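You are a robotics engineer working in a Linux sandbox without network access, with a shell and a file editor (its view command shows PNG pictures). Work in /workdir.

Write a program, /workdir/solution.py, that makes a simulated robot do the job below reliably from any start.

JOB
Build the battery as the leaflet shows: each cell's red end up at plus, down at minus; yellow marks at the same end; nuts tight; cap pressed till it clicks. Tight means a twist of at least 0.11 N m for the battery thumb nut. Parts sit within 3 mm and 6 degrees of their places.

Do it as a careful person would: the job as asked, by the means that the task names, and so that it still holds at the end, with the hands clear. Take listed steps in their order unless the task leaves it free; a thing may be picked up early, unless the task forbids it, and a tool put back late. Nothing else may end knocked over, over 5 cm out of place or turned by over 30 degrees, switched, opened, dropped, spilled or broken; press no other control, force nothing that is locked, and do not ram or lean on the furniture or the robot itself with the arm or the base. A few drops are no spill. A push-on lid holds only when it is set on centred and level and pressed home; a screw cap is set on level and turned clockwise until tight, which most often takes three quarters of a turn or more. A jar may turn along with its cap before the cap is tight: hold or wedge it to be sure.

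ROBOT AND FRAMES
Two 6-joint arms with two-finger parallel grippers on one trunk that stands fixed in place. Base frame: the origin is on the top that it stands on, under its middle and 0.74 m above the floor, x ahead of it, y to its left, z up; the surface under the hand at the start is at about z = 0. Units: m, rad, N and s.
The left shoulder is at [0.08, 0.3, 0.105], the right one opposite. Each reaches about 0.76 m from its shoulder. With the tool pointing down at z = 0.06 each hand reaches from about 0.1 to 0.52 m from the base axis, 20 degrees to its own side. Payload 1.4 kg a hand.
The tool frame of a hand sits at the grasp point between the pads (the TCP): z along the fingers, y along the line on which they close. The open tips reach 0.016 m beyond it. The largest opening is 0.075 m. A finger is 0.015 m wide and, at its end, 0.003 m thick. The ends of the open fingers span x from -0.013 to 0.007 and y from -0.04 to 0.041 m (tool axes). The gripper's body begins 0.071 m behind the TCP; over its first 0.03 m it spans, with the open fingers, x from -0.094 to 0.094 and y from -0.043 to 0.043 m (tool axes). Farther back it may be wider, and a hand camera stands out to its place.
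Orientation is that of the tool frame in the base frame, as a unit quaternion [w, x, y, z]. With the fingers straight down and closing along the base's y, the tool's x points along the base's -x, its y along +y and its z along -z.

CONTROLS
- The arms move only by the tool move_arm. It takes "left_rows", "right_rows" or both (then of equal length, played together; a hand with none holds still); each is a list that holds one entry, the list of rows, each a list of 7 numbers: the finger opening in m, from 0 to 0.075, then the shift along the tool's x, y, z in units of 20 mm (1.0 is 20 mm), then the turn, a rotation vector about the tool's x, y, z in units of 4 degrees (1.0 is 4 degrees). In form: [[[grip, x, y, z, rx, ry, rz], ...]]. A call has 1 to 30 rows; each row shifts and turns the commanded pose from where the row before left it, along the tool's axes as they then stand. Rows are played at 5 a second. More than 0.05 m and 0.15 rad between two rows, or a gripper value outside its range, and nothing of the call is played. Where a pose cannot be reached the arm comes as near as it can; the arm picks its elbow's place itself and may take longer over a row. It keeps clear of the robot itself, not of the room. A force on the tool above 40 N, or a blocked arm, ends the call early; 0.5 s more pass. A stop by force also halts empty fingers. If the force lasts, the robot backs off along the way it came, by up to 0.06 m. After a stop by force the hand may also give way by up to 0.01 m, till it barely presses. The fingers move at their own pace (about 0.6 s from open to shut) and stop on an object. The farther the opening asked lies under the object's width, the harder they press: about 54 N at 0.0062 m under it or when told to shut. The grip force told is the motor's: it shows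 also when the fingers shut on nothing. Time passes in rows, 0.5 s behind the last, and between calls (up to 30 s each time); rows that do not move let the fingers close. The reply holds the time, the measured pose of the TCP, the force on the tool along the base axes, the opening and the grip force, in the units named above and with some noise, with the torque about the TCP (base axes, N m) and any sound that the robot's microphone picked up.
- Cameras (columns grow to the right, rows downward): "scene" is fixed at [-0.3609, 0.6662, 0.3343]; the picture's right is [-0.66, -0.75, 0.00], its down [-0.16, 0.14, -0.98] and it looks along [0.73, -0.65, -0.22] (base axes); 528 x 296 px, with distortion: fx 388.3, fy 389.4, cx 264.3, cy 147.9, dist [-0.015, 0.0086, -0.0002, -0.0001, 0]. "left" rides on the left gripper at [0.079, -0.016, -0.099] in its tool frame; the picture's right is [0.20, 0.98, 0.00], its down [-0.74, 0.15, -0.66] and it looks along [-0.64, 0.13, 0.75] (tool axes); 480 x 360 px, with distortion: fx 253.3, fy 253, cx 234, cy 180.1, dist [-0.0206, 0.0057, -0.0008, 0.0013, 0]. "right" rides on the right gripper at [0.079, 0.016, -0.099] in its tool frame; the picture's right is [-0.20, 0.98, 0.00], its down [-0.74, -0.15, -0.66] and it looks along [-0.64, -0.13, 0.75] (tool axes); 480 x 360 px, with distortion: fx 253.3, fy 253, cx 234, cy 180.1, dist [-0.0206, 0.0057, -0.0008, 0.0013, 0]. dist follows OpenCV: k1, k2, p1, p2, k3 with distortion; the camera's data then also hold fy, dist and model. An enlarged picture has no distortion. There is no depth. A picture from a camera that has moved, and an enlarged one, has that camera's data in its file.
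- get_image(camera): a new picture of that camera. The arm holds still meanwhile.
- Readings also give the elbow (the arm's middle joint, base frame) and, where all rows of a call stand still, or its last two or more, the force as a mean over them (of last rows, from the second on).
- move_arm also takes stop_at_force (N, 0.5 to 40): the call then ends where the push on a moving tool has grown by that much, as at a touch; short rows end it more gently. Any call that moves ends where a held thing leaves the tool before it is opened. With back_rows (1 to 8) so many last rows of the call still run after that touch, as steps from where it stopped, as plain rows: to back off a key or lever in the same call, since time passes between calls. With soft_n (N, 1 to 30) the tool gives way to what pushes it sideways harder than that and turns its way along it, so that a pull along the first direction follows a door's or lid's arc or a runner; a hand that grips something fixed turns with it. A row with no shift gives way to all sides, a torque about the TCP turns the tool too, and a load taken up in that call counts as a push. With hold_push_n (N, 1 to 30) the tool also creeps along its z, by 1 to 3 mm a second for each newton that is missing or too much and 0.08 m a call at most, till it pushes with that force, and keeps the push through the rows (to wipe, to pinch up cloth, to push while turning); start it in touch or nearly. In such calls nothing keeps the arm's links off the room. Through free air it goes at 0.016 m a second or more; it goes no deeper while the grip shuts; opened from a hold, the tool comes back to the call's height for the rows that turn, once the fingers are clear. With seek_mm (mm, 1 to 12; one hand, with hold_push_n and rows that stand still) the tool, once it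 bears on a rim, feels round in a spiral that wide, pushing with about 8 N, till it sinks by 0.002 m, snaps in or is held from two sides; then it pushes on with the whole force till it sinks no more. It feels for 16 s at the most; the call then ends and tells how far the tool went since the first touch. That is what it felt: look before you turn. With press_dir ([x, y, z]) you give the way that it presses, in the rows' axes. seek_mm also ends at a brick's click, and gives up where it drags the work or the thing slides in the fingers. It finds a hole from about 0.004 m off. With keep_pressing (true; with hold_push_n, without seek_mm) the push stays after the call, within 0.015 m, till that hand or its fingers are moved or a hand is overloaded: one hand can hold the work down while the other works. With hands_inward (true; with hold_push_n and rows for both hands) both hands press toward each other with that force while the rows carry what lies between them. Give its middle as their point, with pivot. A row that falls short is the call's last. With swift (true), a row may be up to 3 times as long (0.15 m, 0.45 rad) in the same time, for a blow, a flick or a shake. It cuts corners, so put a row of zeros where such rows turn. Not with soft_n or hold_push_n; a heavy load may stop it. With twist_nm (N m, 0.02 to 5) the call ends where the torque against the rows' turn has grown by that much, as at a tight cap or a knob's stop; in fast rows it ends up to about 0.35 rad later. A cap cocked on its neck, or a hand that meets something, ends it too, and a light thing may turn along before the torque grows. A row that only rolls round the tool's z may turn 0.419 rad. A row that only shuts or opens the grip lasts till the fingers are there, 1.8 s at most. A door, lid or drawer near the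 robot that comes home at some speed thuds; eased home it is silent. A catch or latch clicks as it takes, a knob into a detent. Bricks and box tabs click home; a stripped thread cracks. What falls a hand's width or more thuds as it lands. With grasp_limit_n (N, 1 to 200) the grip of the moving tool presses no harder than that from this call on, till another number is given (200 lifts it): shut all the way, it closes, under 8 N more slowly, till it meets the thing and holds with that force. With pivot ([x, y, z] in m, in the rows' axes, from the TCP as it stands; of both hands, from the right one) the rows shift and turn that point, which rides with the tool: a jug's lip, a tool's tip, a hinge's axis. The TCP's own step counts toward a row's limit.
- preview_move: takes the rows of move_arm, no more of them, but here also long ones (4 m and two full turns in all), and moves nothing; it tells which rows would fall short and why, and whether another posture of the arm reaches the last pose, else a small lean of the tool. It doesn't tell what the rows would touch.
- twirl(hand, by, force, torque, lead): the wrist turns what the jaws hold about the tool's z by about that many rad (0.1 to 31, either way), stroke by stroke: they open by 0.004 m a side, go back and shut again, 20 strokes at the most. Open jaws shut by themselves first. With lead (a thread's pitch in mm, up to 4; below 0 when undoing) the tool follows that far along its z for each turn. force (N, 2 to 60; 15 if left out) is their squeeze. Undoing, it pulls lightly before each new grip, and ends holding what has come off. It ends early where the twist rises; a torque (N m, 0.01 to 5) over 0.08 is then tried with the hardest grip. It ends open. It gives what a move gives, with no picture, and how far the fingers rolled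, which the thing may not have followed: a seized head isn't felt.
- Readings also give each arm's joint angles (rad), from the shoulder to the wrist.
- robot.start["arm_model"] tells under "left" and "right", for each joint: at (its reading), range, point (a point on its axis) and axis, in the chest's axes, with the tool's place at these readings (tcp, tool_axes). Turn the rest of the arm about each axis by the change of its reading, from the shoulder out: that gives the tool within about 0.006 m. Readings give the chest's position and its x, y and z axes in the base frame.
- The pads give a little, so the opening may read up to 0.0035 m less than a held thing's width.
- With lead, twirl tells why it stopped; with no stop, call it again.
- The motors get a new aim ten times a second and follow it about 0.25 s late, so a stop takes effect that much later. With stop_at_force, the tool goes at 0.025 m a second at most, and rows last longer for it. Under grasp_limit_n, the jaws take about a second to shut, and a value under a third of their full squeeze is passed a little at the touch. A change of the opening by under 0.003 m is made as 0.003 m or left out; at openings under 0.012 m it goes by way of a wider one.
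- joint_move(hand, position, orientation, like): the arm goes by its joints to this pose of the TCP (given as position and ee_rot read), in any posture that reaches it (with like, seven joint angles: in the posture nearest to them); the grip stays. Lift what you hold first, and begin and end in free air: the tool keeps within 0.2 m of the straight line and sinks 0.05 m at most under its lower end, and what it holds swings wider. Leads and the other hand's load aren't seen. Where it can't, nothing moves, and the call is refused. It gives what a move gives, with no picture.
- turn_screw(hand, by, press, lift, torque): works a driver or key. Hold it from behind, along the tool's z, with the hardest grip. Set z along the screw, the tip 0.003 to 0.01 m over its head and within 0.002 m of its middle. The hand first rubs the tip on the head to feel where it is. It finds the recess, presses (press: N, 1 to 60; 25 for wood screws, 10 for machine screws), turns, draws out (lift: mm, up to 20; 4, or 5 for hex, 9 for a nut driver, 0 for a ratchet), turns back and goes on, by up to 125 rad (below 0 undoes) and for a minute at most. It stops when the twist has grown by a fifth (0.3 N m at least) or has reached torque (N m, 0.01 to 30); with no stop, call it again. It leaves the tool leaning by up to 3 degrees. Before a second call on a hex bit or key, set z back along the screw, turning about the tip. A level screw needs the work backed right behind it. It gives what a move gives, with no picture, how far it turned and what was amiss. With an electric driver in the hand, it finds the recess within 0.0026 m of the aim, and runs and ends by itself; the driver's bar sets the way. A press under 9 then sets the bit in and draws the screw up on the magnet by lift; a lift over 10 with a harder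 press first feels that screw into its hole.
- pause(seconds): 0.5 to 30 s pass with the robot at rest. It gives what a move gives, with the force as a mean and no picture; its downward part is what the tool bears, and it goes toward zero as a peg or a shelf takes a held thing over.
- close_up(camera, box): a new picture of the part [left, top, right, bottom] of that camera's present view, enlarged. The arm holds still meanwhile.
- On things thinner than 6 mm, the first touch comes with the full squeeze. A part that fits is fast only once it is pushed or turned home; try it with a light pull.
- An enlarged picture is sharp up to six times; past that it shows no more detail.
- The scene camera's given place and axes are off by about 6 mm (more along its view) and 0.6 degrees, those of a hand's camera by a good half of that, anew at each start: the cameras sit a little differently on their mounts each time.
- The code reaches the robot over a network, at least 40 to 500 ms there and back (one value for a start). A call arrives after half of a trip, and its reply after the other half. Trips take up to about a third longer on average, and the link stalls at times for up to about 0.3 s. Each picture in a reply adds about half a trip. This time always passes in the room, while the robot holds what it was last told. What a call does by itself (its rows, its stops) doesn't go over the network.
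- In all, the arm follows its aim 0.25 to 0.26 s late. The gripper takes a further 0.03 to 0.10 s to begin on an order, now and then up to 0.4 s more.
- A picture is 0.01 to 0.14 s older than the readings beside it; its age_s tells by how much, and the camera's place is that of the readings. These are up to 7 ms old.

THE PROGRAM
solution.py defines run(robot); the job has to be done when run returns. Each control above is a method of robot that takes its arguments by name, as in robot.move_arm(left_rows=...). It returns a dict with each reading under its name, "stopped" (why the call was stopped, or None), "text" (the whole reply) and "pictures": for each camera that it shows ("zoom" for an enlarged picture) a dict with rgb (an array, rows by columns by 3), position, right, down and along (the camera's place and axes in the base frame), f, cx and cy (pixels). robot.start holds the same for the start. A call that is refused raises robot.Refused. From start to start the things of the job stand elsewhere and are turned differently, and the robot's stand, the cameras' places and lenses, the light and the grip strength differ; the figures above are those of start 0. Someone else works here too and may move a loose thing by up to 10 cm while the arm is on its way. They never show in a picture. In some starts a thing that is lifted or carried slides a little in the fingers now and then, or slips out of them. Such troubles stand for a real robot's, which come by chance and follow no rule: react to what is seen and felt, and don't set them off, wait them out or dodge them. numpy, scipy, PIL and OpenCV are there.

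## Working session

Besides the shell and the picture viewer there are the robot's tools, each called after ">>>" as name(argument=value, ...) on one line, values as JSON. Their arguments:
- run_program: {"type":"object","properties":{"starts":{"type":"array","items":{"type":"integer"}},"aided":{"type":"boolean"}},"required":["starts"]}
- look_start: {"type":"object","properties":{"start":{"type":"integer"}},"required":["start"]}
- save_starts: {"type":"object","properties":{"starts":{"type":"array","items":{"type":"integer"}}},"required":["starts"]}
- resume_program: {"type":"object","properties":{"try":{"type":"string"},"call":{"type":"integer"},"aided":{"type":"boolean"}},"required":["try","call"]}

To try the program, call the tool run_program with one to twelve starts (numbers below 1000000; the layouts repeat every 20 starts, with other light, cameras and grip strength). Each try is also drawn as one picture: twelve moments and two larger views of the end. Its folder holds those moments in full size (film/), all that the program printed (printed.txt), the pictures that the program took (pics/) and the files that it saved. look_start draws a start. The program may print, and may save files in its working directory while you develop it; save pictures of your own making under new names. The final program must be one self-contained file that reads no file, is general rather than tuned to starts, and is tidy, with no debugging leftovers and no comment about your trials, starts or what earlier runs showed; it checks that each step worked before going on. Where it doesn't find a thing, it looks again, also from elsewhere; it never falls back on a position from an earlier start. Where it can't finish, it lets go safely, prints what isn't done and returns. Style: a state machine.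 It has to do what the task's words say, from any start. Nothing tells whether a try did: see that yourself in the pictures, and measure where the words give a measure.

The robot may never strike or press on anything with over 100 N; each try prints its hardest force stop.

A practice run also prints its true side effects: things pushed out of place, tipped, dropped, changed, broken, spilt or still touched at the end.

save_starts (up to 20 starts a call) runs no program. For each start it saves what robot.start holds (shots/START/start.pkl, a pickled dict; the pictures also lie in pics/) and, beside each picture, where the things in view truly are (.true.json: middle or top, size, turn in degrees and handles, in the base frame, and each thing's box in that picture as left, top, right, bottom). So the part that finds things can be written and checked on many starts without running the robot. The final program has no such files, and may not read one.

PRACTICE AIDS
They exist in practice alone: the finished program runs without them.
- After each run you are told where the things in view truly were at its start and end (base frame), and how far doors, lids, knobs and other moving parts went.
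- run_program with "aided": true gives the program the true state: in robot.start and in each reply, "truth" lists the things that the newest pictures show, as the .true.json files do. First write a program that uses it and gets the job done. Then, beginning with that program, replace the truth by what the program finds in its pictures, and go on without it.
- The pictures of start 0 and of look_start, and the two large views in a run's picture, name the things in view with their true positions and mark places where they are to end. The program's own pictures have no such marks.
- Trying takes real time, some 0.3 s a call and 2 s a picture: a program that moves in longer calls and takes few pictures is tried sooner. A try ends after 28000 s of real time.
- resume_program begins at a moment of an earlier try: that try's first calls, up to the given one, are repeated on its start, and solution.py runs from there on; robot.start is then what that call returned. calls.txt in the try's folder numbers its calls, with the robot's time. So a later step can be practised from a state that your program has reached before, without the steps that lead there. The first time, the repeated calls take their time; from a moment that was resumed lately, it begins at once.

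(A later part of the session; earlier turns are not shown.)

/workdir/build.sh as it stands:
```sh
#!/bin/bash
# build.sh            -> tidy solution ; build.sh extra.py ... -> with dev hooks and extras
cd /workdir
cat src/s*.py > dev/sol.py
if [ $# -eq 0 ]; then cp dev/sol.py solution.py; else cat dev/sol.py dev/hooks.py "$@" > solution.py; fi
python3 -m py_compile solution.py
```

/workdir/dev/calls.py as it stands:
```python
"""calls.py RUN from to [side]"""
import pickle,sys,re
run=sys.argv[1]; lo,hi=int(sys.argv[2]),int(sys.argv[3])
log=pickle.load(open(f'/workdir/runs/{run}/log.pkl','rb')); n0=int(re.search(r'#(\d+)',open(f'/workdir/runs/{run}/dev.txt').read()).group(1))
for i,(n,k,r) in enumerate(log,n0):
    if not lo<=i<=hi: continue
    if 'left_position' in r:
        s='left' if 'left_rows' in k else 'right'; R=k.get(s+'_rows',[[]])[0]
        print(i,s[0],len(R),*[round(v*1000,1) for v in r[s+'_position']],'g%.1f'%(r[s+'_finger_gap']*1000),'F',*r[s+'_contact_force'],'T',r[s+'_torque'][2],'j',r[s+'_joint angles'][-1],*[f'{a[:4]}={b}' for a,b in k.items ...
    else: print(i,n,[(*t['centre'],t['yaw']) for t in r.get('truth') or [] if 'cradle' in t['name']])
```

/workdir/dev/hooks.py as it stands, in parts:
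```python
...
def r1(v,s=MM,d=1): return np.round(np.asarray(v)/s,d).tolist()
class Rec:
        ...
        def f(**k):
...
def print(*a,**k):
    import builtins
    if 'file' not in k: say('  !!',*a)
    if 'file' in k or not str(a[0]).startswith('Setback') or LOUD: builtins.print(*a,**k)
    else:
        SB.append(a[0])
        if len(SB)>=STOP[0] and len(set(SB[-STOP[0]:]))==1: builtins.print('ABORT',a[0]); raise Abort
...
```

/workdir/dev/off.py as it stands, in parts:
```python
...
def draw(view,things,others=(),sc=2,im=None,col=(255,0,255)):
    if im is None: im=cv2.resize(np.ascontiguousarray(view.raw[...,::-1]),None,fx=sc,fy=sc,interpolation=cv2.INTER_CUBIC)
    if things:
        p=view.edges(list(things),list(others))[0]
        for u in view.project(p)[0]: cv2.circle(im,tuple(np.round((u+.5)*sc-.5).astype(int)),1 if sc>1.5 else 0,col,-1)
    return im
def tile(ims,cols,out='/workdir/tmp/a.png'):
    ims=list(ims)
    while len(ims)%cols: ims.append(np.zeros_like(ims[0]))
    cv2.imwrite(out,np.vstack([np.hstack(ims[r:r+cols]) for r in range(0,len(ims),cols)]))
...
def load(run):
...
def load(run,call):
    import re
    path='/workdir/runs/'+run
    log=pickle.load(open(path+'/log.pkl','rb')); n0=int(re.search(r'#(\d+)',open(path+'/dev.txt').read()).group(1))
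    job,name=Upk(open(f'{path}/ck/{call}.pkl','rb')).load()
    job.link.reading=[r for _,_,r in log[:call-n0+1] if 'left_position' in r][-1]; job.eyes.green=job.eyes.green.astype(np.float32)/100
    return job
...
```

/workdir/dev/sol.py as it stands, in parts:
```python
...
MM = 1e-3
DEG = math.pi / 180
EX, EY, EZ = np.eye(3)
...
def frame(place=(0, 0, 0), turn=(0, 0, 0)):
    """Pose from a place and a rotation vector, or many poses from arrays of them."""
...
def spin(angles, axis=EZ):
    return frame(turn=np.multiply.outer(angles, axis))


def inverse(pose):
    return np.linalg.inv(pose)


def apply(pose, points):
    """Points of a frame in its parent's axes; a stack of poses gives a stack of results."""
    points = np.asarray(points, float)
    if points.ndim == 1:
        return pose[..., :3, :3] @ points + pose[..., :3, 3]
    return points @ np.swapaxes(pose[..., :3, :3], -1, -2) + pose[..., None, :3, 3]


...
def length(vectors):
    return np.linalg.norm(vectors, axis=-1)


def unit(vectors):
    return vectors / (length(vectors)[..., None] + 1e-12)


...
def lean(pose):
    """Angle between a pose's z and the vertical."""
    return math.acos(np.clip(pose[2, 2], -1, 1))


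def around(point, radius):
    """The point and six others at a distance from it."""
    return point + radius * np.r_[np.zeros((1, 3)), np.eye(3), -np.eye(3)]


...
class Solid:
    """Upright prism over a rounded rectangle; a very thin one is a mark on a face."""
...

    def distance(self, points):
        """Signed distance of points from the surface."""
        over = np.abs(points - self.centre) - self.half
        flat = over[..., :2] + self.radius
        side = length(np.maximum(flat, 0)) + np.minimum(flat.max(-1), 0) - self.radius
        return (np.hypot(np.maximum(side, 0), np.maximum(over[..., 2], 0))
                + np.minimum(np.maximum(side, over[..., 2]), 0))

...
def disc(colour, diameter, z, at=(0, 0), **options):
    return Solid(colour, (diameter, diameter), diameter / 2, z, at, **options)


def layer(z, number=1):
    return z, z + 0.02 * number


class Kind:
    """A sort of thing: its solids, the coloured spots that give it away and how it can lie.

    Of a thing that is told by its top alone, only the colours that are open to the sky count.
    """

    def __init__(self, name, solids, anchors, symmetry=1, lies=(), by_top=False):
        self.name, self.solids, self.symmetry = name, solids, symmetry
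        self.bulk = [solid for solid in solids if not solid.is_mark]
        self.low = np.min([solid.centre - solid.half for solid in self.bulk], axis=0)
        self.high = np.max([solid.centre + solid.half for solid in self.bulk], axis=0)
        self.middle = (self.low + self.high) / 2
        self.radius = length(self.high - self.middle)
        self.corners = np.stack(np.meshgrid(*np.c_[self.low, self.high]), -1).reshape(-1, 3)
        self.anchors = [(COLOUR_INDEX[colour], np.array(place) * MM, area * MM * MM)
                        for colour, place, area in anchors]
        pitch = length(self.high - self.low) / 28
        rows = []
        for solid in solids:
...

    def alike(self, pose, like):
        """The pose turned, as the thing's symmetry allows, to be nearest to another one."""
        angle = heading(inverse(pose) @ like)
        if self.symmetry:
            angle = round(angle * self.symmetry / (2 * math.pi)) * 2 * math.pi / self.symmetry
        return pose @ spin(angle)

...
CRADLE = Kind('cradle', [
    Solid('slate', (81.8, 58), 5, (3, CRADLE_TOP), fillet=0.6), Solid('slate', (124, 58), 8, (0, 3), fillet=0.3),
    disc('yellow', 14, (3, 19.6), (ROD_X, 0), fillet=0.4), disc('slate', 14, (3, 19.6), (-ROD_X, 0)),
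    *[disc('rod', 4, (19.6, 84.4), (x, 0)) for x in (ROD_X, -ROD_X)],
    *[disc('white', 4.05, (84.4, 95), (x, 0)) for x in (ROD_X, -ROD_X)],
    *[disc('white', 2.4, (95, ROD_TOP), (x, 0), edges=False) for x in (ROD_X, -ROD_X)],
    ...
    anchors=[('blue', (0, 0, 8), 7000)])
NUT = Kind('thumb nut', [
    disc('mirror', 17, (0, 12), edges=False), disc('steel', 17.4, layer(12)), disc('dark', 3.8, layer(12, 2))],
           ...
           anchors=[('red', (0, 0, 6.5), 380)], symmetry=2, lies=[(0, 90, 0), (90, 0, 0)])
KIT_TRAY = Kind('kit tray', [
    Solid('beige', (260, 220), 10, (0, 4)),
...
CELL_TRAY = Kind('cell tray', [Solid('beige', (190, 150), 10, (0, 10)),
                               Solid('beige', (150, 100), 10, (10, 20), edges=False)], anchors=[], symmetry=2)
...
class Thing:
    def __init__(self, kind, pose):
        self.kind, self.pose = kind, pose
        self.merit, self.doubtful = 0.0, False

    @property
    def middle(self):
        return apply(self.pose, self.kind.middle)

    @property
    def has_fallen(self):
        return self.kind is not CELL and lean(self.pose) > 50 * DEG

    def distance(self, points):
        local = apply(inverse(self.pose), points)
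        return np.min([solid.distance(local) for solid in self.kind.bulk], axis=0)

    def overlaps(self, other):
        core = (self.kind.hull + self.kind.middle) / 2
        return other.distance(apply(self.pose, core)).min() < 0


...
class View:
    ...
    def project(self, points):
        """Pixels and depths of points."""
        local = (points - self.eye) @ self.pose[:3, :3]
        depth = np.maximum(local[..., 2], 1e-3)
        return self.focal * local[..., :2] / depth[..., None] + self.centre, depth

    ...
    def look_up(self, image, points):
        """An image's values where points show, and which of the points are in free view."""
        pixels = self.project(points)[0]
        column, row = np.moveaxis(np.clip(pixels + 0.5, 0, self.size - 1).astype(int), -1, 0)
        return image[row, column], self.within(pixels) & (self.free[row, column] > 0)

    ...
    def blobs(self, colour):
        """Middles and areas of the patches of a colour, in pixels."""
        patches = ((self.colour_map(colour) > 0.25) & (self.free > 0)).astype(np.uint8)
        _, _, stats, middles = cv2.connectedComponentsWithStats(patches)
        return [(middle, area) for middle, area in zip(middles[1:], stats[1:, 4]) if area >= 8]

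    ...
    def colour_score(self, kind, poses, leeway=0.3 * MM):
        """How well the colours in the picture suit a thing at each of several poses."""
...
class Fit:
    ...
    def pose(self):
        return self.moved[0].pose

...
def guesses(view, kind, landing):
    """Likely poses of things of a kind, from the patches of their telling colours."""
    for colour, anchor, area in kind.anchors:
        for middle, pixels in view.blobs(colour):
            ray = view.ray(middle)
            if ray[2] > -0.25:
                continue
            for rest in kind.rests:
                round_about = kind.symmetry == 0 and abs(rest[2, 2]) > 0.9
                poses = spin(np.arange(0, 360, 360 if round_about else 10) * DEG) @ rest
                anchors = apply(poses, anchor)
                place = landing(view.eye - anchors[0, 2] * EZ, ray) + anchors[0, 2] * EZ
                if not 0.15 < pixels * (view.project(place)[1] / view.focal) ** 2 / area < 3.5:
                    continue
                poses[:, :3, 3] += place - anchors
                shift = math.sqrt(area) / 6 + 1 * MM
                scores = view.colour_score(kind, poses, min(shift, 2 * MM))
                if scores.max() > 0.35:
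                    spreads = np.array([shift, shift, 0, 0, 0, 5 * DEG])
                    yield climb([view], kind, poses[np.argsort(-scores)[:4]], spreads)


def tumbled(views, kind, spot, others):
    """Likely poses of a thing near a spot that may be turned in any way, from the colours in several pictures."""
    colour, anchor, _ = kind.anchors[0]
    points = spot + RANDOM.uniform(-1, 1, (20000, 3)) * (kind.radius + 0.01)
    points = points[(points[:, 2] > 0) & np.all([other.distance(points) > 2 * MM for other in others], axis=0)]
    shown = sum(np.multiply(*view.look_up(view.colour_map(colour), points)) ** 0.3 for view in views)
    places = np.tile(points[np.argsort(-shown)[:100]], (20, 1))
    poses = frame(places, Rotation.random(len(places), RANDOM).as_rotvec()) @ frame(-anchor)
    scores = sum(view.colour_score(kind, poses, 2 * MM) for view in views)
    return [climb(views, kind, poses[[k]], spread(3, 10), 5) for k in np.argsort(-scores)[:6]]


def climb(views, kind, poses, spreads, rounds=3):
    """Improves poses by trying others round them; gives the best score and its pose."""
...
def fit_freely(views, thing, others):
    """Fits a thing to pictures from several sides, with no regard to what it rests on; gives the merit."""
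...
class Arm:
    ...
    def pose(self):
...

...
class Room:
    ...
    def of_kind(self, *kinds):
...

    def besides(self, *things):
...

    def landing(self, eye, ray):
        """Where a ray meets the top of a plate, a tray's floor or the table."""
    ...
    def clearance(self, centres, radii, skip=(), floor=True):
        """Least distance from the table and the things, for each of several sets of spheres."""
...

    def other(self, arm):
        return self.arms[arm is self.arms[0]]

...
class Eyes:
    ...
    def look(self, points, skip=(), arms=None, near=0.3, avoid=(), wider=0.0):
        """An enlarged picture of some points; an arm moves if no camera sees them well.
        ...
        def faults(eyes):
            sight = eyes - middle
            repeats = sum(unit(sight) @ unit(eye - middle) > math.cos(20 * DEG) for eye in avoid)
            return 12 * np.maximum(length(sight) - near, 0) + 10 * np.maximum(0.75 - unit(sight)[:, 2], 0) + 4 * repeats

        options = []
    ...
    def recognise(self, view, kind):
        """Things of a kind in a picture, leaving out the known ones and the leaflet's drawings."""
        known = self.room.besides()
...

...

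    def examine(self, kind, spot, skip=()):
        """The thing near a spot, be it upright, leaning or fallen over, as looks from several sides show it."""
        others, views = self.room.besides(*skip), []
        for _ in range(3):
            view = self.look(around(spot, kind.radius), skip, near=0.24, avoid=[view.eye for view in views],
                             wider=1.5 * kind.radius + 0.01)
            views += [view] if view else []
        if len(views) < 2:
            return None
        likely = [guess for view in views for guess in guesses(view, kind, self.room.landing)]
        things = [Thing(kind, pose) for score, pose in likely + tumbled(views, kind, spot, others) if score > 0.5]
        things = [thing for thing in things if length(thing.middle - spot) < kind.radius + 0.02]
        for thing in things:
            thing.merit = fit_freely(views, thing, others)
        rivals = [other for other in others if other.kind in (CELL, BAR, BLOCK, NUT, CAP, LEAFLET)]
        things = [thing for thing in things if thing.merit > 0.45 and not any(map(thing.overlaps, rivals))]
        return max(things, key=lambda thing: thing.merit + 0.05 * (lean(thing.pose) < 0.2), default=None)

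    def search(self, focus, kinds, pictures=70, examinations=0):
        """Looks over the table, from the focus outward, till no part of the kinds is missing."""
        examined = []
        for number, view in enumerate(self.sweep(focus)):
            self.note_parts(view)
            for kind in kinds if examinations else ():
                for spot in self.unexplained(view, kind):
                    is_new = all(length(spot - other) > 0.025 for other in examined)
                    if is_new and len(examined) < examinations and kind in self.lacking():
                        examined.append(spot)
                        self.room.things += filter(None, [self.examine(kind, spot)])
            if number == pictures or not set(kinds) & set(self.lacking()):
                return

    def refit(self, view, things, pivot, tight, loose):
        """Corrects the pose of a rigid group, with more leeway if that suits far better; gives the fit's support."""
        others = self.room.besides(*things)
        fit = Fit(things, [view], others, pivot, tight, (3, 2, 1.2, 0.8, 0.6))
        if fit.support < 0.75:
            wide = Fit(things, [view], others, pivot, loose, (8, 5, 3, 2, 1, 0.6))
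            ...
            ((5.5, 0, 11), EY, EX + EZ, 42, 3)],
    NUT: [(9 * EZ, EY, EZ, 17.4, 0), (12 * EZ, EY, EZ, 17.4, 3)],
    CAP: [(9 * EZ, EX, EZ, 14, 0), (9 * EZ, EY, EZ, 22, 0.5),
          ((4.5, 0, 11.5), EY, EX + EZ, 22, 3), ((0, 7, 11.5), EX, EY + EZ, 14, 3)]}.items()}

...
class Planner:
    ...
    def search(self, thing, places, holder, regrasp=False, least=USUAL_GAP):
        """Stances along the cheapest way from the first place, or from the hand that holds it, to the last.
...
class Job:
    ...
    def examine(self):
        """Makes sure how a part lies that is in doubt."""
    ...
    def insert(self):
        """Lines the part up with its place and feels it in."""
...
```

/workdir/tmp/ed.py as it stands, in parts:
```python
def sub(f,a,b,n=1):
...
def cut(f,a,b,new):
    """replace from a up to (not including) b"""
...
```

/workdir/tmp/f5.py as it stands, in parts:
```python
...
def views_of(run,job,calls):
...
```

```bash
cd /workdir && for d in runs/0[4-6]*; do f=$d/dev.txt; [ -f $f ] && grep -n -B3 "held thing left\|slipped out" $f | grep -v "Setback: the .* arm was" | cut -c1-130 | sed "s|^|$(basename $d) |" ; done | grep -v "^065" | head -70
```

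```text
047_start10 168-   #530 hold holder 0.92 n367 [0.3, 0.0, 0.2] [-0.1, -0.0, 0.2] 
047_start10 169-carry #530 t666 r324 
047_start10 170-   plan top holder l0(31,7)
047_start10 171:   #531 move_arm {} {'stopped': 'stopped in row 5 (left hand): the held thing left the tool; the commanded pose is now the mea
047_start10 173-recover #531 t669 r325 
047_start10 174:  !! Setback: the top holder has slipped out of the fingers.
048_start22 92-   #342 hold cell 0.96 n102 [-0.2, 0.5, 0.0] [0.7, -1.9, -0.0] 
048_start22 93-carry #342 t494 r331 
048_start22 94-   plan cell l2(30,19)
048_start22 95:   #343 move_arm {} {'stopped': 'stopped in row 20 (left hand): the held thing left the tool; the commanded pose is now the mea
048_start22 97-recover #343 t500 r334 
048_start22 98:  !! Setback: the cell has slipped out of the fingers.
059_start65 12-bed_down #1312 t2132 r893 
059_start65 13-   #1317 refit cradle 0.81 n341 [0.5, -3.3, 0.1] [-0.2, -0.1, -1.1] wide
059_start65 14-   #1323 move_arm {'grasp_limit_n': 3} {}
059_start65 15:   #1325 move_arm {'grasp_limit_n': 200} {'stopped': 'stopped in row 1 (left hand): the held thing left the tool; the commanded
063_start138 153-take #539 t978 r468 
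063_start138 154-   plan cell r0(7,-7) r0(34,-20)
063_start138 155-   #542 refit cell 0.89 n137 [-0.1, 1.4, -0.0] [0.7, -0.5, -0.0] 
063_start138 156:   #550 move_arm {} {'stopped': 'stopped in row 5 (right hand): the held thing left the tool; the commanded pose is now the me
063_start138 158-recover #550 t998 r475 
063_start138 159:  !! Setback: the cell has slipped out of the fingers.
063_start139 35-   #211 hold cell 0.96 n56 [-0.8, 0.3, -0.3] [0.0, 0.3, 0.1] 
063_start139 36-carry #211 t315 r213 
063_start139 37-   plan cell l60(15,53) l0(15,53) l0(35,22)
063_start139 38:   #212 move_arm {} {'stopped': 'stopped in row 22 (left hand): the held thing left the tool; the commanded pose is now the mea
063_start139 40-recover #212 t321 r216 
063_start139 41:  !! Setback: the cell has slipped out of the fingers.
```

```bash
cd /workdir && cat tmp/pv.py dev/off.py tmp/f5.py; python3 dev/calls.py 065_start9 343 349 | cut -c1-150; python3 dev/calls.py 065_start9 986 993 | cut -c1-150
```

```text
"""pv.py RUN call... : raw zoom pictures"""
import sys; sys.path.insert(0,'/workdir/dev')
from off import *
run=sys.argv[1]; log=pickle.load(open('/workdir/runs/'+run+'/log.pkl','rb'))
import re
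n0=int(re.search(r'#(\d+)',open('/workdir/runs/'+run+'/dev.txt').read()).group(1))
ims=[]
for c in map(int,sys.argv[2:]):
    while 'pictures' not in log[c-n0][2] or 'zoom' not in log[c-n0][2]['pictures']: c-=1
    im=np.ascontiguousarray(log[c-n0][2]['pictures']['zoom']['rgb'][...,::-1]); cv2.putText(im,str(c),(3,14),0,.5,(255,255,255),1); ims.append(im)
tile(ims,min(3,len(ims)) if len(ims)!=4 else 2)
"""offline helpers"""
import sys,pickle,glob,time
sys.path.insert(0,'/workdir/dev')
from sol import *
import sol
np.set_printoptions(precision=4,suppress=True,linewidth=170)
class Fake:
    Refused=KeyError
    def __init__(s,start): s.start=start
def replay(path):
    """link and the views of a run"""
    log=pickle.load(open(path+'/log.pkl','rb')); link=Link(Fake(log[0][2])); views=[]
    for n,k,r in log[1:]:
        if 'left_position' in r:
            link.reading=r
            for a in link.arms: a.note_reading()
        if n=='close_up' and k['camera']!='scene' and 'pictures' in r:
            v=View(link.arms[k['camera']=='right'],r['pictures']['zoom']); v.raw=r['pictures']['zoom']['rgb']; v.truth=r.get('truth'); views.append(v)
    return link,views,log
def draw(view,things,others=(),sc=2,im=None,col=(255,0,255)):
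    if im is None: im=cv2.resize(np.ascontiguousarray(view.raw[...,::-1]),None,fx=sc,fy=sc,interpolation=cv2.INTER_CUBIC)
    if things:
        p=view.edges(list(things),list(others))[0]
        for u in view.project(p)[0]: cv2.circle(im,tuple(np.round((u+.5)*sc-.5).astype(int)),1 if sc>1.5 else 0,col,-1)
    return im
def tile(ims,cols,out='/workdir/tmp/a.png'):
    ims=list(ims)
    while len(ims)%cols: ims.append(np.zeros_like(ims[0]))
    cv2.imwrite(out,np.vstack([np.hstack(ims[r:r+cols]) for r in range(0,len(ims),cols)]))
KINDS={k.name:k for k in vars(sol).values() if isinstance(k,Kind)}
TN={'cell cradle':CRADLE,'round cell':CELL,'link bar':BAR,'top holder':HOLDER,'terminal block':BLOCK,'battery cover':COVER,'battery thumb nut':NUT,'dust cap':CAP,'cell tray':CELL_TRAY,'battery kit tray':KIT_TRAY}
def load(run):
    path='/workdir/runs/'+run; link,views,log=replay(path); out=pickle.load(open(path+'/out.pkl','rb'))
    for a,e in zip(link.arms,out['errors']): a.errors=e
    for v in views: v.settle()
    room=Room(link.arms); ts=[Thing(KINDS[n],p) for n,p in out['things']]
    room.things=[t for t in ts if t.kind not in (LEAFLET,WALL)]; room.screens=[t for t in ts if t.kind in (LEAFLET,WALL)]
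    room.doubt=.005; eyes=Eyes(link,room); eyes.wide_views=[v for v in views if v.focal<260]
    T={}
    for n,k,r in log:
        for t in r.get('truth') or []: T[t['name'],tuple(np.round(t['centre'],2))]=t
    T=[t for t in T.values() if t['name'] in TN]
    c=[t for t in T if 'cradle' in t['name']][0]
    A=room.of_kind(CRADLE)[0].pose@inverse(frame((*c['centre'][:2],0),(0,0,c['yaw']*DEG)))
    truth=[]
    for t in T:
        k=TN[t['name']]; R=spin(t['yaw']*DEG)
        if t['tilt']>60: R=R@frame(turn=(0,math.pi/2,0))
        th=Thing(k,A@frame(t['centre'])@R@frame(-k.middle)); th.t=t; truth.append(th)
    return link,room,eyes,views,truth
def crop(v,things,others=(),size=360,margin=1.25,extra=None):
    """overlay of edge points (green = matched, magenta = not) round the things"""
    P=np.vstack([apply(t.pose,t.kind.corners) for t in things[:1]]); px=v.project(P)[0]; c=(px.min(0)+px.max(0))/2; w=np.ptp(px,axis=0).max()*margin; s=size/w
    M=np.array([[s,0,size/2-s*c[0]],[0,s,size/2-s*c[1]]]); im=cv2.warpAffine(np.ascontiguousarray(v.raw[...,::-1]),M,(size,size),flags=cv2.INTER_CUBIC)
    f=Fit(list(things),[v],list(others),frame(),spread(1,1),windows=()); r=f.measure(v,list(others),.6*MM); p=v.edges(list(things),list(others))[0]
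    for u,row in zip(v.project(p)[0]@M[:,:2].T+M[:,2],r):
        cv2.circle(im,tuple(np.round(u).astype(int)),1,(0,255,255) if abs(row[7])<3*row[9] and row[8]>.25 else (255,0,255),-1)
    return im
class Upk(pickle.Unpickler):
    def persistent_load(s,p): return KINDS[p[1]] if p[0]=='kind' else STEPS[p[1]] if p[0]=='step' else getattr(sol,p[1]) if p[0]=='class' else None
def load(run,call):
    import re
    path='/workdir/runs/'+run
    log=pickle.load(open(path+'/log.pkl','rb')); n0=int(re.search(r'#(\d+)',open(path+'/dev.txt').read()).group(1))
    job,name=Upk(open(f'{path}/ck/{call}.pkl','rb')).load()
    job.link.reading=[r for _,_,r in log[:call-n0+1] if 'left_position' in r][-1]; job.eyes.green=job.eyes.green.astype(np.float32)/100
    return job
def r1(v,s=MM,d=1): return np.round(np.asarray(v)/s,d).tolist()
TRUE={'cell':'round cell','top holder':'top holder','link bar':'link bar','terminal block':'terminal block','cover':'battery cover','thumb nut':'battery thumb nut','dust cap':'dust cap','cradle':'cell cradle'}
def saved_views(run):
    """(call, view, moved things, others, truth, gap)"""
    import re
    path='/workdir/runs/'+run
    log=pickle.load(open(path+'/log.pkl','rb')); n0=int(re.search(r'#(\d+)',open(path+'/dev.txt').read()).group(1)); V=pickle.load(open(path+'/views.pkl','rb'))
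    tints={}
    for w in V:
        n,k,r=log[w[0]-n0]; p=r['pictures']['zoom']
        v=View.__new__(View); v.tool,v.pose=w[2:4]; v.eye=v.pose[:3,3]; v.hand=hand_hulls(w[4]); v.focal,v.centre=p['f'],np.array([p['cx'],p['cy']]); v.size=np.array(p['rgb'].shape[1::-1])
        v.arm=tints.setdefault(k['camera'],Fake(None)); v.arm.__dict__.setdefault('tint',np.zeros(3,np.float32))
        v.raw=p['rgb']; v.rgb=cv2.GaussianBlur(p['rgb'].astype(np.float32),(0,0),.7); v.features=colour_features(v.rgb); v.features-=v.colour_cast(); v.maps={}; v.free=v.mask([(v.tool,v.hand)])
        yield w[0],v,[Thing(KINDS[a],b) for a,b,m in w[5] if m],[Thing(KINDS[a],b) for a,b,m in w[5] if not m],r.get('truth'),w[4]
# offline examine on the leaning cell of 137
import sys; sys.path.insert(0,'/workdir/dev')
from off import *
def views_of(run,job,calls):
    log=pickle.load(open(f'/workdir/runs/{run}/log.pkl','rb')); out=[]
    for c in calls:
        while 'zoom' not in log[c][2].get('pictures',{}): c-=1
        job.link.reading=[r for _,_,r in log[:c+1] if 'left_position' in r][-1]
        arm=job.arms[log[c][1]['camera']=='right']; arm.trailing=arm.joints
        v=View(arm,log[c][2]['pictures']['zoom']); v.raw=log[c][2]['pictures']['zoom']['rgb']; out.append(v)
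    return out
if __name__=='__main__':
    job=load('063_start137',1162); V=views_of('063_start137',job,[1165,1167,1169,302])
    for v in V: print([r1(s) for s in job.eyes.unexplained(v,CELL)])
    spot=next(job.eyes.unexplained(V[1],CELL)); it=iter([V[1],V[0],V[3]]); job.eyes.look=lambda *a,**k: next(it)
    t0=time.time(); t=job.eyes.examine(CELL,spot); print(t and (t.merit,r1(t.middle),lean(t.pose)/DEG),time.time()-t0)
    tile([draw(v,[t],job.room.things,sc=1) for v in V],2)
343 close_up [(0.336, 0.059, 0.048, 131.0)]
344 l 9 316.7 15.5 143.5 g50.2 F 0.0 -1.9 1.8 T -0.04 j -0.702 
345 close_up [(0.336, 0.059, 0.048, 131.0)]
346 l 13 281.5 -95.8 144.7 g50.2 F -1.1 0.9 0.8 T -0.01 j 0.92 
347 close_up [(0.336, 0.059, 0.048, 131.0)]
348 l 5 150.4 -67.7 153.6 g50.2 F -0.1 -0.9 0.3 T 0.02 j 1.482 
349 close_up [(0.336, 0.059, 0.048, 131.0)]
986 close_up [(0.336, 0.059, 0.048, 131.0)]
987 close_up [(0.336, 0.059, 0.048, 131.0)]
988 close_up [(0.336, 0.059, 0.048, 131.0)]
989 r 8 203.6 70.4 154.4 g49.9 F -0.3 0.8 -0.1 T 0.02 j 1.419 
990 close_up [(0.336, 0.059, 0.048, 131.0)]
991 r 12 211.4 -297.4 218.7 g49.9 F 0.3 1.2 0.8 T -0.02 j 0.009 
992 l 9 325.1 129.3 134.7 g22.6 F -3.0 -0.6 0.2 T -0.01 j 0.433 
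993 close_up [(0.336, 0.059, 0.048, 131.0)]
```

```bash
cd /workdir && python3 tmp/pv.py 065_start9 345 347 349 988 990 993
```

```text
(no output)
```

View /workdir/tmp/a.png

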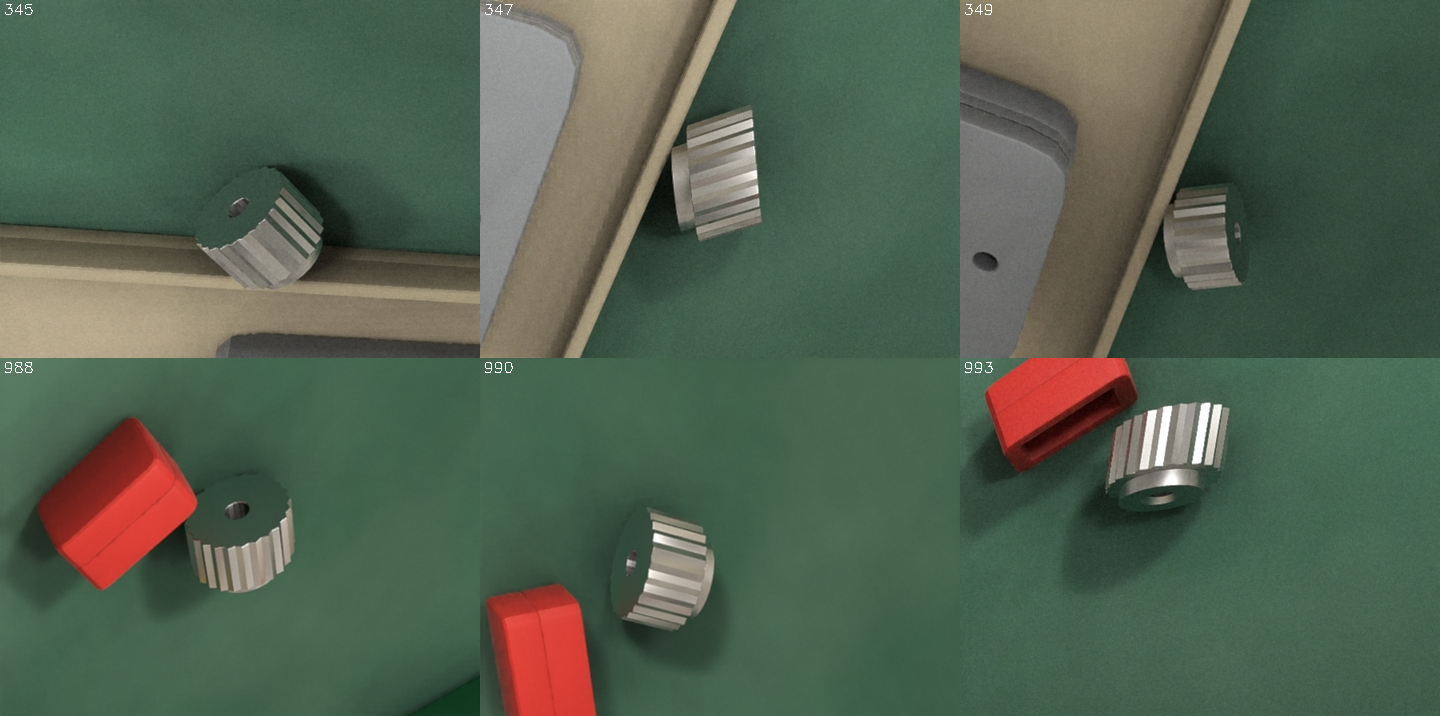

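```bash
cd /workdir && python3 dev/calls.py 065_start13 140 156 | cut -c1-120; grep -A8 "way link bar" runs/065_start13/dev.txt | head -12;  python3 dev/calls.py 065_start5 1029 1045 | cut -c1-120; python3 tmp/pv.py 065_start9 747 752 657 693 691 689; cp tmp/a.png tmp/b.png; python3 tmp/pv.py 065_start13 139 143 162
```

```text
140 r 2 344.8 -203.8 134.3 g50.0 F -1.0 -0.3 -0.6 T 0.05 j 0.695 
141 r 9 336.6 -193.7 49.7 g50.0 F 0.2 0.4 0.7 T 0.04 j 1.223 
142 close_up [(0.34, 0.096, 0.048, 69.0)]
143 r 2 348.1 -199.8 38.8 g50.0 F 0.2 0.4 1.5 T 0.0 j 1.15 
144 r 1 346.9 -201.4 35.7 g50.0 F -1.2 -0.1 -0.6 T -0.04 j 1.147 
145 r 1 353.0 -203.9 32.2 g50.0 F 2.5 3.1 2.5 T -0.03 j 1.112 
146 r 1 353.6 -204.5 29.8 g50.0 F -0.8 2.2 1.7 T -0.05 j 1.107 
147 r 1 355.5 -204.4 29.4 g50.0 F 0.2 1.0 1.2 T 0.0 j 1.114 
148 r 1 356.7 -204.5 29.1 g50.0 F -1.7 -0.6 2.9 T 0.02 j 1.112 
149 r 1 357.9 -205.2 28.8 g50.0 F -0.1 2.6 3.6 T 0.0 j 1.096 
150 r 1 357.9 -205.2 28.6 g50.0 F -0.3 1.5 4.1 T 0.06 j 1.096 
151 r 2 354.3 -209.6 26.2 g0.0 F -0.3 0.3 2.2 T -0.01 j 1.101 
152 r 2 351.7 -210.6 23.2 g50.2 F -0.2 0.9 0.1 T -0.04 j 1.098 
153 r 3 351.6 -210.7 23.2 g50.2 F -0.4 0.0 1.2 T -0.02 j 1.098 
154 r 3 332.0 -198.3 38.6 g50.2 F -0.3 -1.4 -1.6 T 0.08 j 1.189 
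155 r 1 336.1 -198.1 44.5 g50.2 F -1.9 -2.0 -1.5 T 0.01 j 1.199 
156 r 15 334.0 -198.0 132.2 g50.2 F -0.3 -0.5 0.2 T 0.05 j 1.204 
   way link bar r45/38(35,-21) r30/38(36,-38)
   #142 refit bar 0.98 n81 [1.5, 0.3, 0.5] [-0.7, 0.7, 1.4] 
  !! Setback: the fingers missed the link bar
recover #155 t216 r129 
choose_part #156 t220 r130 link bar 1
examine #156 t220 r130 
   #162 examined [356.0, -209.0, 10.0] link bar 0.97 at [373.0, -200.0, 9.0] lean 180
      truth [379.0, -205.0, 9.0] tilt 180
choose_part #162 t226 r135 link bar 1
1029 close_up []
1030 close_up []
1031 r 4 167.2 63.9 181.1 g20.1 F -0.1 0.1 -0.1 T 0.02 j 1.593 
1032 close_up []
1033 r 3 192.9 66.9 193.4 g20.1 F 0.9 4.9 4.2 T -0.04 j 1.66 
1034 close_up []
1035 r 4 179.1 161.4 146.4 g20.1 F 0.4 2.2 1.9 T 0.03 j 1.861 
1036 close_up []
1037 r 7 136.6 34.0 157.7 g20.1 F 0.8 2.4 0.7 T -0.04 j 1.002 
1038 close_up []
1039 close_up []
1040 close_up []
1041 r 12 214.1 -299.0 221.2 g20.1 F -0.2 0.3 1.2 T -0.06 j -0.002 
1042 l 17 415.5 170.4 207.5 g50.2 F 0.3 -0.2 0.2 T 0.02 j -1.696 
1043 close_up []
1044 close_up []
1045 l 8 173.4 127.7 184.4 g50.2 F 1.6 2.8 -2.8 T -0.08 j -0.888 
```

View /workdir/tmp/b.png

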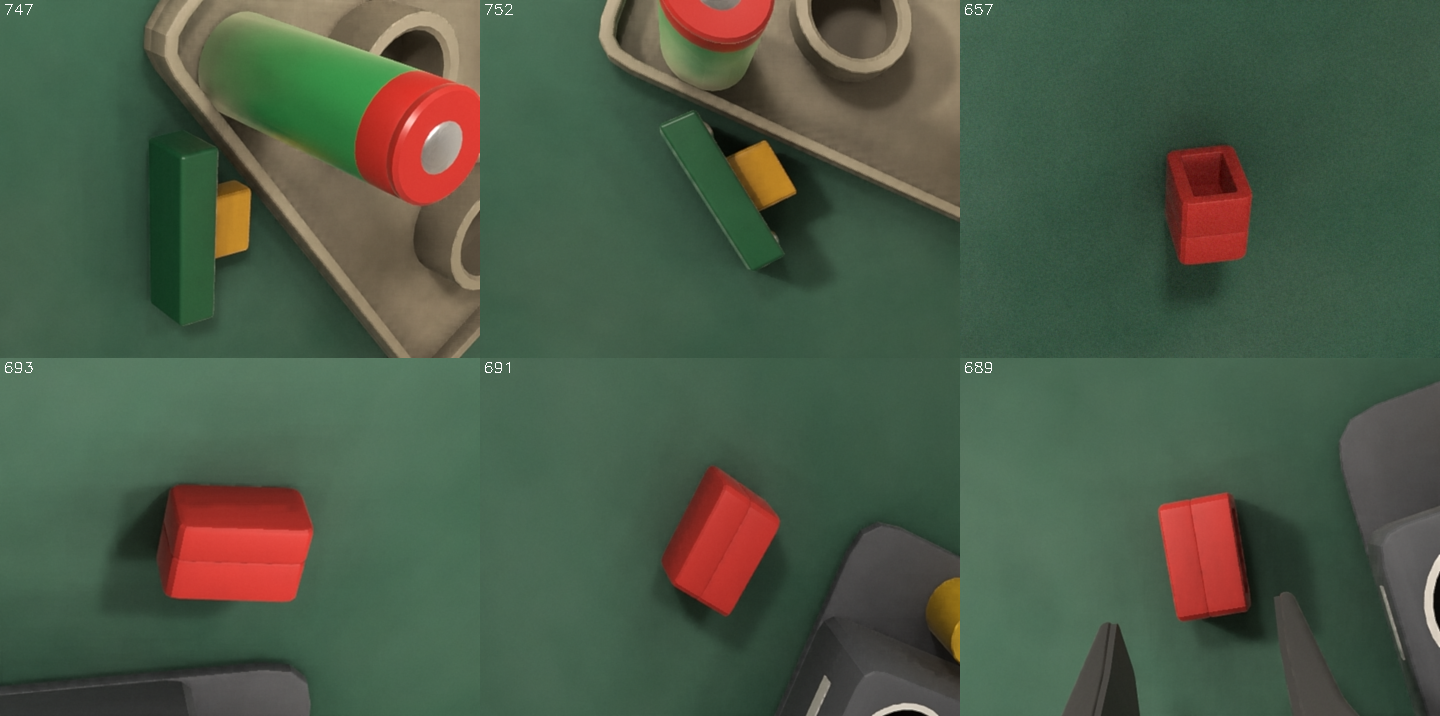

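View /workdir/tmp/a.png

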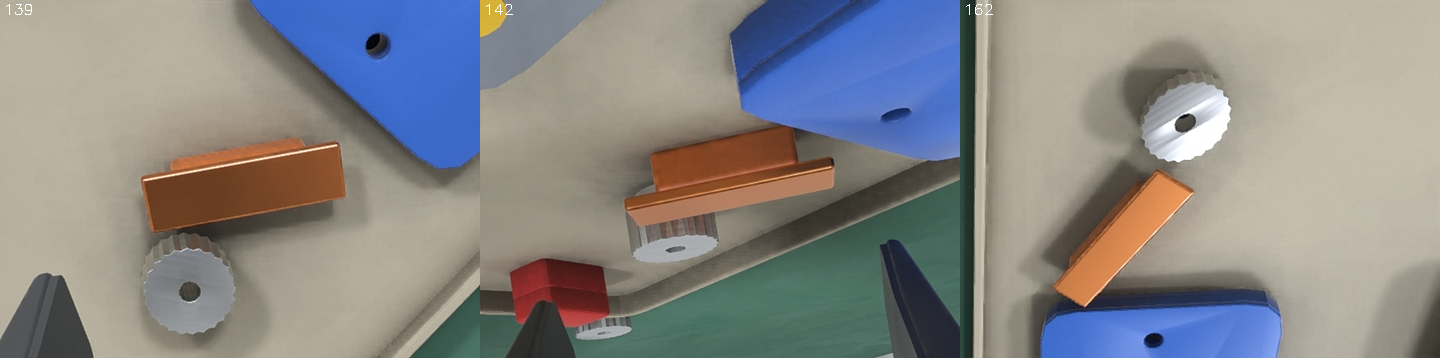

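```bash
cd /workdir && cat tmp/ed.py; cat src/s1_geom.py | sed -n 1,114p; grep -n "kind.solids\|kind.patches\|kind.anchors\|\.solids" src/*.py
```

```text
def sub(f,a,b,n=1):
    f='/workdir/src/'+[x for x in __import__('os').listdir('/workdir/src') if x.startswith(f)][0]
    s=open(f).read(); assert s.count(a)>=1,(f,a); open(f,'w').write(s.replace(a,b) if n==0 else s.replace(a,b,n))
def cut(f,a,b,new):
    """replace from a up to (not including) b"""
    f='/workdir/src/'+[x for x in __import__('os').listdir('/workdir/src') if x.startswith(f)][0]
    s=open(f).read(); i=s.index(a); j=s.index(b,i+1) if b else len(s); open(f,'w').write(s[:i]+new+s[j:])
"""Builds the six-cell battery as its leaflet shows.

The hand cameras find the parts by fitting their shapes to the pictures, and the arms are
calibrated on the cradle.  A state machine then takes the leaflet's steps one by one: find the
part, take it (passing it between the hands where reach or its way up demands), set it in,
check the result.  Lengths are in metres, except in the tables of shapes, which use mm.
"""
import copy
import math

import cv2
import numpy as np
from scipy.sparse.csgraph import dijkstra
from scipy.spatial import ConvexHull
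from scipy.spatial.transform import Rotation

MM = 1e-3
DEG = math.pi / 180
EX, EY, EZ = np.eye(3)
RANDOM = np.random.default_rng(0)


class Setback(Exception):
    """A step did not go as planned; the state machine looks again and retries."""


# ---------------------------------------------------------------------------------------------
# Poses, as 4 x 4 matrices

def frame(place=(0, 0, 0), turn=(0, 0, 0)):
    """Pose from a place and a rotation vector, or many poses from arrays of them."""
    place, turn = np.broadcast_arrays(np.asarray(place, float), np.asarray(turn, float))
    pose = np.zeros(place.shape[:-1] + (4, 4))
    matrices = Rotation.from_rotvec(turn.reshape(-1, 3).copy()).as_matrix()
    pose[..., :3, :3] = matrices.reshape(place.shape + (3,))
    pose[..., :3, 3] = place
    pose[..., 3, 3] = 1
    return pose


def frame_of_axes(x, y, z, place):
    pose = frame(place)
    left, _, right = np.linalg.svd(np.column_stack([x, y, z]))
    pose[:3, :3] = left @ right
    return pose


def spin(angles, axis=EZ):
    return frame(turn=np.multiply.outer(angles, axis))


def inverse(pose):
    return np.linalg.inv(pose)


def apply(pose, points):
    """Points of a frame in its parent's axes; a stack of poses gives a stack of results."""
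    points = np.asarray(points, float)
    if points.ndim == 1:
        return pose[..., :3, :3] @ points + pose[..., :3, 3]
    return points @ np.swapaxes(pose[..., :3, :3], -1, -2) + pose[..., None, :3, 3]


def turn_of(pose):
    return Rotation.from_matrix(pose[..., :3, :3]).as_rotvec()


def change(start, end):
    """Shift and turn that lead from one pose to another, in the first one's axes."""
    step = inverse(start) @ end
    return np.r_[step[:3, 3], turn_of(step)]


def nudged(pose, step):
    return pose @ frame(step[:3], step[3:6])


def shifted(pose, offset):
    """The pose moved along the base axes."""
    return frame(offset) @ pose


def turned_about(point, angles):
    """Clockwise turns, as seen from above, about the upright through a point."""
    return frame(point) @ spin(-angles) @ frame(-point)


def length(vectors):
    return np.linalg.norm(vectors, axis=-1)


def unit(vectors):
    return vectors / (length(vectors)[..., None] + 1e-12)


def heading(pose):
    return math.atan2(pose[1, 0], pose[0, 0])


def lean(pose):
    """Angle between a pose's z and the vertical."""
    return math.acos(np.clip(pose[2, 2], -1, 1))


def around(point, radius):
    """The point and six others at a distance from it."""
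    return point + radius * np.r_[np.zeros((1, 3)), np.eye(3), -np.eye(3)]


def spread(shift_mm, turn_deg):
    """Standard deviations of a pose along and about its own axes."""
    return np.r_[np.ones(3) * shift_mm * MM, np.ones(3) * turn_deg * DEG]


src/s2_shapes.py:131:        self.name, self.solids, self.symmetry = name, solids, symmetry
src/s3_vision.py:142:        return [(thing.pose, thing.kind.solids) for thing in things] + [(self.tool, self.hand)]
src/s3_vision.py:148:        for colour, points, normals, weight in kind.patches:
src/s3_vision.py:162:            for index, solid in enumerate(thing.kind.solids):
src/s3_vision.py:276:    for colour, anchor, area in kind.anchors:
src/s3_vision.py:298:    colour, anchor, _ = kind.anchors[0]
src/s5_room.py:389:        colour, _, area = kind.anchors[0]
src/s5_room.py:398:                        for solid in thing.kind.solids if solid.colour == colour or thing in self.room.screens]
src/s5_room.py:471:        blue, seen = view.look_up(view.colour_map(COLOUR_INDEX['blue']), apply(poses, COVER.solids[1].skin(MM)[0]))
src/s5_room.py:545:        whole = Kind('battery', [solid.placed(pose) for kind, pose in places for solid in kind.solids], [], by_top=True)
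src/s5_room.py:547:                         for colour, spot, area in kind.anchors if kind is not NUT and pose[2, 2] > 0]
```

```bash
cd /workdir && cat > tmp/e5.py <<'E'
from ed import *
sub('s2','''    Of a thing that is told by its top alone, only the colours that are open to the sky count.
    """

    def __init__(self, name, solids, anchors, symmetry=1, lies=(), by_top=False):
        self.name, self.solids, self.symmetry = name, solids, symmetry
''','''    Of a thing that is told by its top alone, only the colours that are open to the sky count.
    A thing that mirrors its surroundings has other guises, on its side and upside down.
    """

    def __init__(self, name, solids, anchors, symmetry=1, lies=(), by_top=False, guises=None):
        self.name, self.solids, self.symmetry = name, solids, symmetry
        self.guises = (self, *(guises or (self, self)))
''')
sub('s2','''    def alike(self, pose, like):''','''    def guise(self, pose):
        return self.guises[round(lean(pose) / (90 * DEG))]

    def alike(self, pose, like):''')
cut('s2',"NUT = Kind('thumb nut'","KIT_TRAY =",'''LYING_NUT = Kind('thumb nut', [
    disc('steel', 17.4, (3, 12)), disc('steel', 12, (0, 3)),
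    disc('table', 17.4, layer(12)), disc('table', 12, layer(-0.02))],
    anchors=[('steel', (0, 0, 7), 170)])
UPTURNED_NUT = Kind('thumb nut', [
    disc('mirror', 17, (3, 12), edges=False), disc('steel', 17.4, (2.75, 3)), disc('steel', 12, (0, 2.75)),
    disc('dark', 3.8, layer(-0.02))],
    anchors=[])
NUT = Kind('thumb nut', [
    disc('mirror', 17, (0, 12), edges=False), disc('steel', 17.4, layer(12)), disc('dark', 3.8, layer(12, 2))],
    anchors=[('steel', (0, 0, 11), 230), ('dark', (0, 0, 12), 11)], symmetry=0, lies=[(0, 90, 0)],
    guises=(LYING_NUT, UPTURNED_NUT))
CAP = Kind('dust cap', [Solid('red', (14, 22), 2, (0, 13), fillet=1)],
           anchors=[('red', (0, 0, 6.5), 380)], symmetry=2, lies=[(0, 90, 0), (90, 0, 0)])
CAP_SLOT, CAP_LIP = (Solid('red', size, 0, layer(-0.02)).rim for size in ((4.5, 11), (11.3, 19)))
''')
sub('s2','''    @property
    def has_fallen(self):''','''    @property
    def solids(self):
        return self.kind.guise(self.pose).solids

    @property
    def has_fallen(self):''')
sub('s2','''    def distance(self, points):
        local = apply(inverse(self.pose), points)''','''    def turned(self, angles, axis):
        """Its pose turned about one of its own axes, through its middle."""
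        return self.pose @ frame(self.kind.middle) @ spin(angles, axis) @ frame(-self.kind.middle)

    def distance(self, points):
        local = apply(inverse(self.pose), points)''')
sub('s3','(thing.pose, thing.kind.solids) for','(thing.pose, thing.solids) for')
sub('s3','in kind.patches:','in kind.guise(poses[0]).patches:')
sub('s3','enumerate(thing.kind.solids)','enumerate(thing.solids)')
cut('s3','''    for colour, anchor, area in kind.anchors:''','''def tumbled''','''    for rest in kind.rests:
        round_about = kind.symmetry == 0 and abs(rest[2, 2]) > 0.9
        for colour, anchor, area in kind.guise(rest).anchors:
            for middle, pixels in view.blobs(colour):
                ray = view.ray(middle)
                if ray[2] > -0.25:
                    continue
                poses = spin(np.arange(0, 360, 360 if round_about else 10) * DEG) @ rest
                anchors = apply(poses, anchor)
                place = landing(view.eye - anchors[0, 2] * EZ, ray) + anchors[0, 2] * EZ
                if not 0.15 < pixels * (view.project(place)[1] / view.focal) ** 2 / area < 3.5:
                    continue
                poses[:, :3, 3] += place - anchors
                shift = math.sqrt(area) / 6 + 1 * MM
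                scores = view.colour_score(kind, poses, min(shift, 2 * MM))
                if scores.max() > 0.35:
                    spreads = np.array([shift, shift, 0, 0, 0, 5 * DEG])
                    yield climb([view], kind, poses[np.argsort(-scores)[:4]], spreads)


''')
cut('s5','''    def examine(self, kind, spot, skip=()):''','''    def search(self, focus''','''    def examine(self, kind, spot, skip=()):
        """The thing near a spot, be it upright, leaning or fallen over, as looks from several sides show it."""
        others, views = self.room.besides(*skip), []
        for _ in range(4 if kind is CAP else 3):
            view = self.look(around(spot, kind.radius), skip, near=0.24, avoid=[view.eye for view in views],
                             wider=1.5 * kind.radius + 0.01)
            views += [view] if view else []
        if len(views) < 2:
            return None
        likely = [guess for view in views for guess in guesses(view, kind, self.room.landing)]
        if kind is NUT:
            likely += [(score, Thing(kind, pose).turned(math.pi, EY)) for score, pose in likely]
        else:
            likely += tumbled(views, kind, spot, others)
        things = [Thing(kind, pose) for score, pose in likely if score > 0.5]
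        things = [thing for thing in things if length(thing.middle - spot) < kind.radius + 0.02]
        for thing in things:
            thing.merit = fit_freely(views, thing, others)
        best = max((thing for thing in things if thing.merit > 0.45 and self.room.has_space_for(thing, skip)),
                   key=lambda thing: thing.merit + 0.05 * (lean(thing.pose) < 0.2), default=None)
        if best and kind is CAP:
            self.find_slot(views, best)
        return best

    @staticmethod
    def find_slot(views, cap):
        """Turns the cap's pose about its length, so that its slot is where a face is dark inside, or is not seen."""
        poses = cap.turned(np.arange(4) * 90 * DEG, EY)
        scores = 0.02 * poses[:, 2, 2]
        for view in views:
            (slot, seen), (lip, _) = (view.look_up(view.features[..., 2], apply(poses, points))
                                      for points in (CAP_SLOT, CAP_LIP))
            shown = (poses[:, :3, 2] @ unit(cap.middle - view.eye) > 0.25) & seen.all(1)
            scores += shown * (np.median(lip, axis=1) - np.median(slot, axis=1) - 0.12)
        cap.pose = poses[scores.argmax()]

''')
sub('s5','''    def other(self, arm):''','''    def has_space_for(self, thing, skip):
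        """Whether a thing could be where it seems to be, without reaching into the table or into other things."""
        hull = apply(thing.pose, thing.kind.hull)[None]
        return self.clearance(hull, 0.0, [*skip, *self.screens, *self.of_kind(CRADLE, CELL_TRAY)])[0] > -3.5 * MM

    def other(self, arm):''')
sub('s5','''            repeats = sum(unit(sight) @ unit(eye - middle) > math.cos(20 * DEG) for eye in avoid)
            return 12 * np.maximum(length(sight) - near, 0) + 10 * np.maximum(0.75 - unit(sight)[:, 2], 0) + 4 * repeats
''','''            repeats = sum(np.maximum(unit(sight) @ unit(eye - middle) - 0.6, 0) for eye in avoid)
            return 12 * np.maximum(length(sight) - near, 0) + 10 * np.maximum(0.75 - unit(sight)[:, 2], 0) + 12 * repeats
''')
sub('s5','''            for kind in kinds if examinations else ():
''','''            for kind in kinds if examinations and NUT not in kinds else ():
''')
sub('s6','''    NUT: [(9 * EZ, EY, EZ, 17.4, 0), (12 * EZ, EY, EZ, 17.4, 3)],''','''    NUT: [(9 * EZ, EY, EZ, 17.4, 0), (12 * EZ, EY, EZ, 17.4, 3), (5.5 * EZ, EY, -EZ, 17.4, 3)],''')
sub('s6','''          ((4.5, 0, 11.5), EY, EX + EZ, 22, 3), ((0, 7, 11.5), EX, EY + EZ, 14, 3)]}.items()}''','''          ((4.5, 0, 11.5), EY, EX + EZ, 22, 3), ((0, 7, 11.5), EX, EY + EZ, 14, 3),
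          ((4.5, 0, 1.5), EY, EX - EZ, 22, 3)]}.items()}''')
E
cd tmp && python3 e5.py && cd .. && ./build.sh dev/drop.py && cat > tmp/f7.py <<'E'
import sys; sys.path.insert(0,'/workdir/tmp')
from f5 import *
import os
def test(run,calls,kind,spot):
    ck=max(int(f[:-4]) for f in os.listdir(f'/workdir/runs/{run}/ck') if int(f[:-4])<=calls[0]); job=load(run,ck); V=views_of(run,job,calls)
    job.room.things=[t for t in job.room.things if t.kind is not kind]
    for v in V: print('  detect',[(round(t.merit,2),r1(t.middle,d=0),round(lean(t.pose)/DEG)) for t in job.eyes.recognise(v,kind)])
    it=iter(V); job.eyes.look=lambda *a,**k: next(it,None); t0=time.time()
    t=job.eyes.examine(kind,np.array(spot)*MM); print(run,calls,t and (round(t.merit,2),r1(t.middle),round(lean(t.pose)/DEG),r1(t.pose[:3,2],1,2)),round(time.time()-t0,1))
    return [draw(v,[t] if t else [],job.room.things,sc=1) for v in V[:3]]
if __name__=='__main__':
    ims=test('065_start9',[345,347,349],NUT,(233,-50,5))+test('065_start9',[988,990,993],NUT,(220,105,5))+test('065_start9',[689,691,693],CAP,(258,58,6))
    test('065_start9',[653,655,657],CAP,(191,125,11))
    tile(ims,3)
E
python3 tmp/f7.py
```

```text
  detect []
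  detect [(np.float64(0.85), [235.0, -49.0, 9.0], 91)]
  detect []
065_start9 [345, 347, 349] (np.float64(0.9), [235.6, -48.8, 8.2], 93, [-0.52, 0.85, -0.06]) 1.5
  detect []
  detect []
  detect [(np.float64(0.64), [217.0, 104.0, 7.0], 90)]
065_start9 [988, 990, 993] (np.float64(0.86), [218.1, 105.5, 10.3], 93, [-0.77, -0.64, -0.05]) 0.9
  detect [(np.float64(0.99), [260.0, 57.0, 6.0], 2)]
  detect [(np.float64(1.0), [258.0, 59.0, 6.0], 2)]
  detect [(np.float64(1.0), [257.0, 58.0, 6.0], 1)]
065_start9 [689, 691, 693] (np.float64(0.89), [258.0, 58.8, 5.0], 3, [0.05, 0.01, 1.0]) 1.5
  detect [(np.float64(0.9), [190.0, 124.0, 10.0], 92)]
  detect [(np.float64(0.9), [191.0, 125.0, 12.0], 89)]
  detect [(np.float64(0.9), [190.0, 124.0, 12.0], 90)]
065_start9 [653, 655, 657] (np.float64(1.0), [191.0, 124.6, 11.0], 87, [1.0, -0.0, 0.05]) 1.4
```

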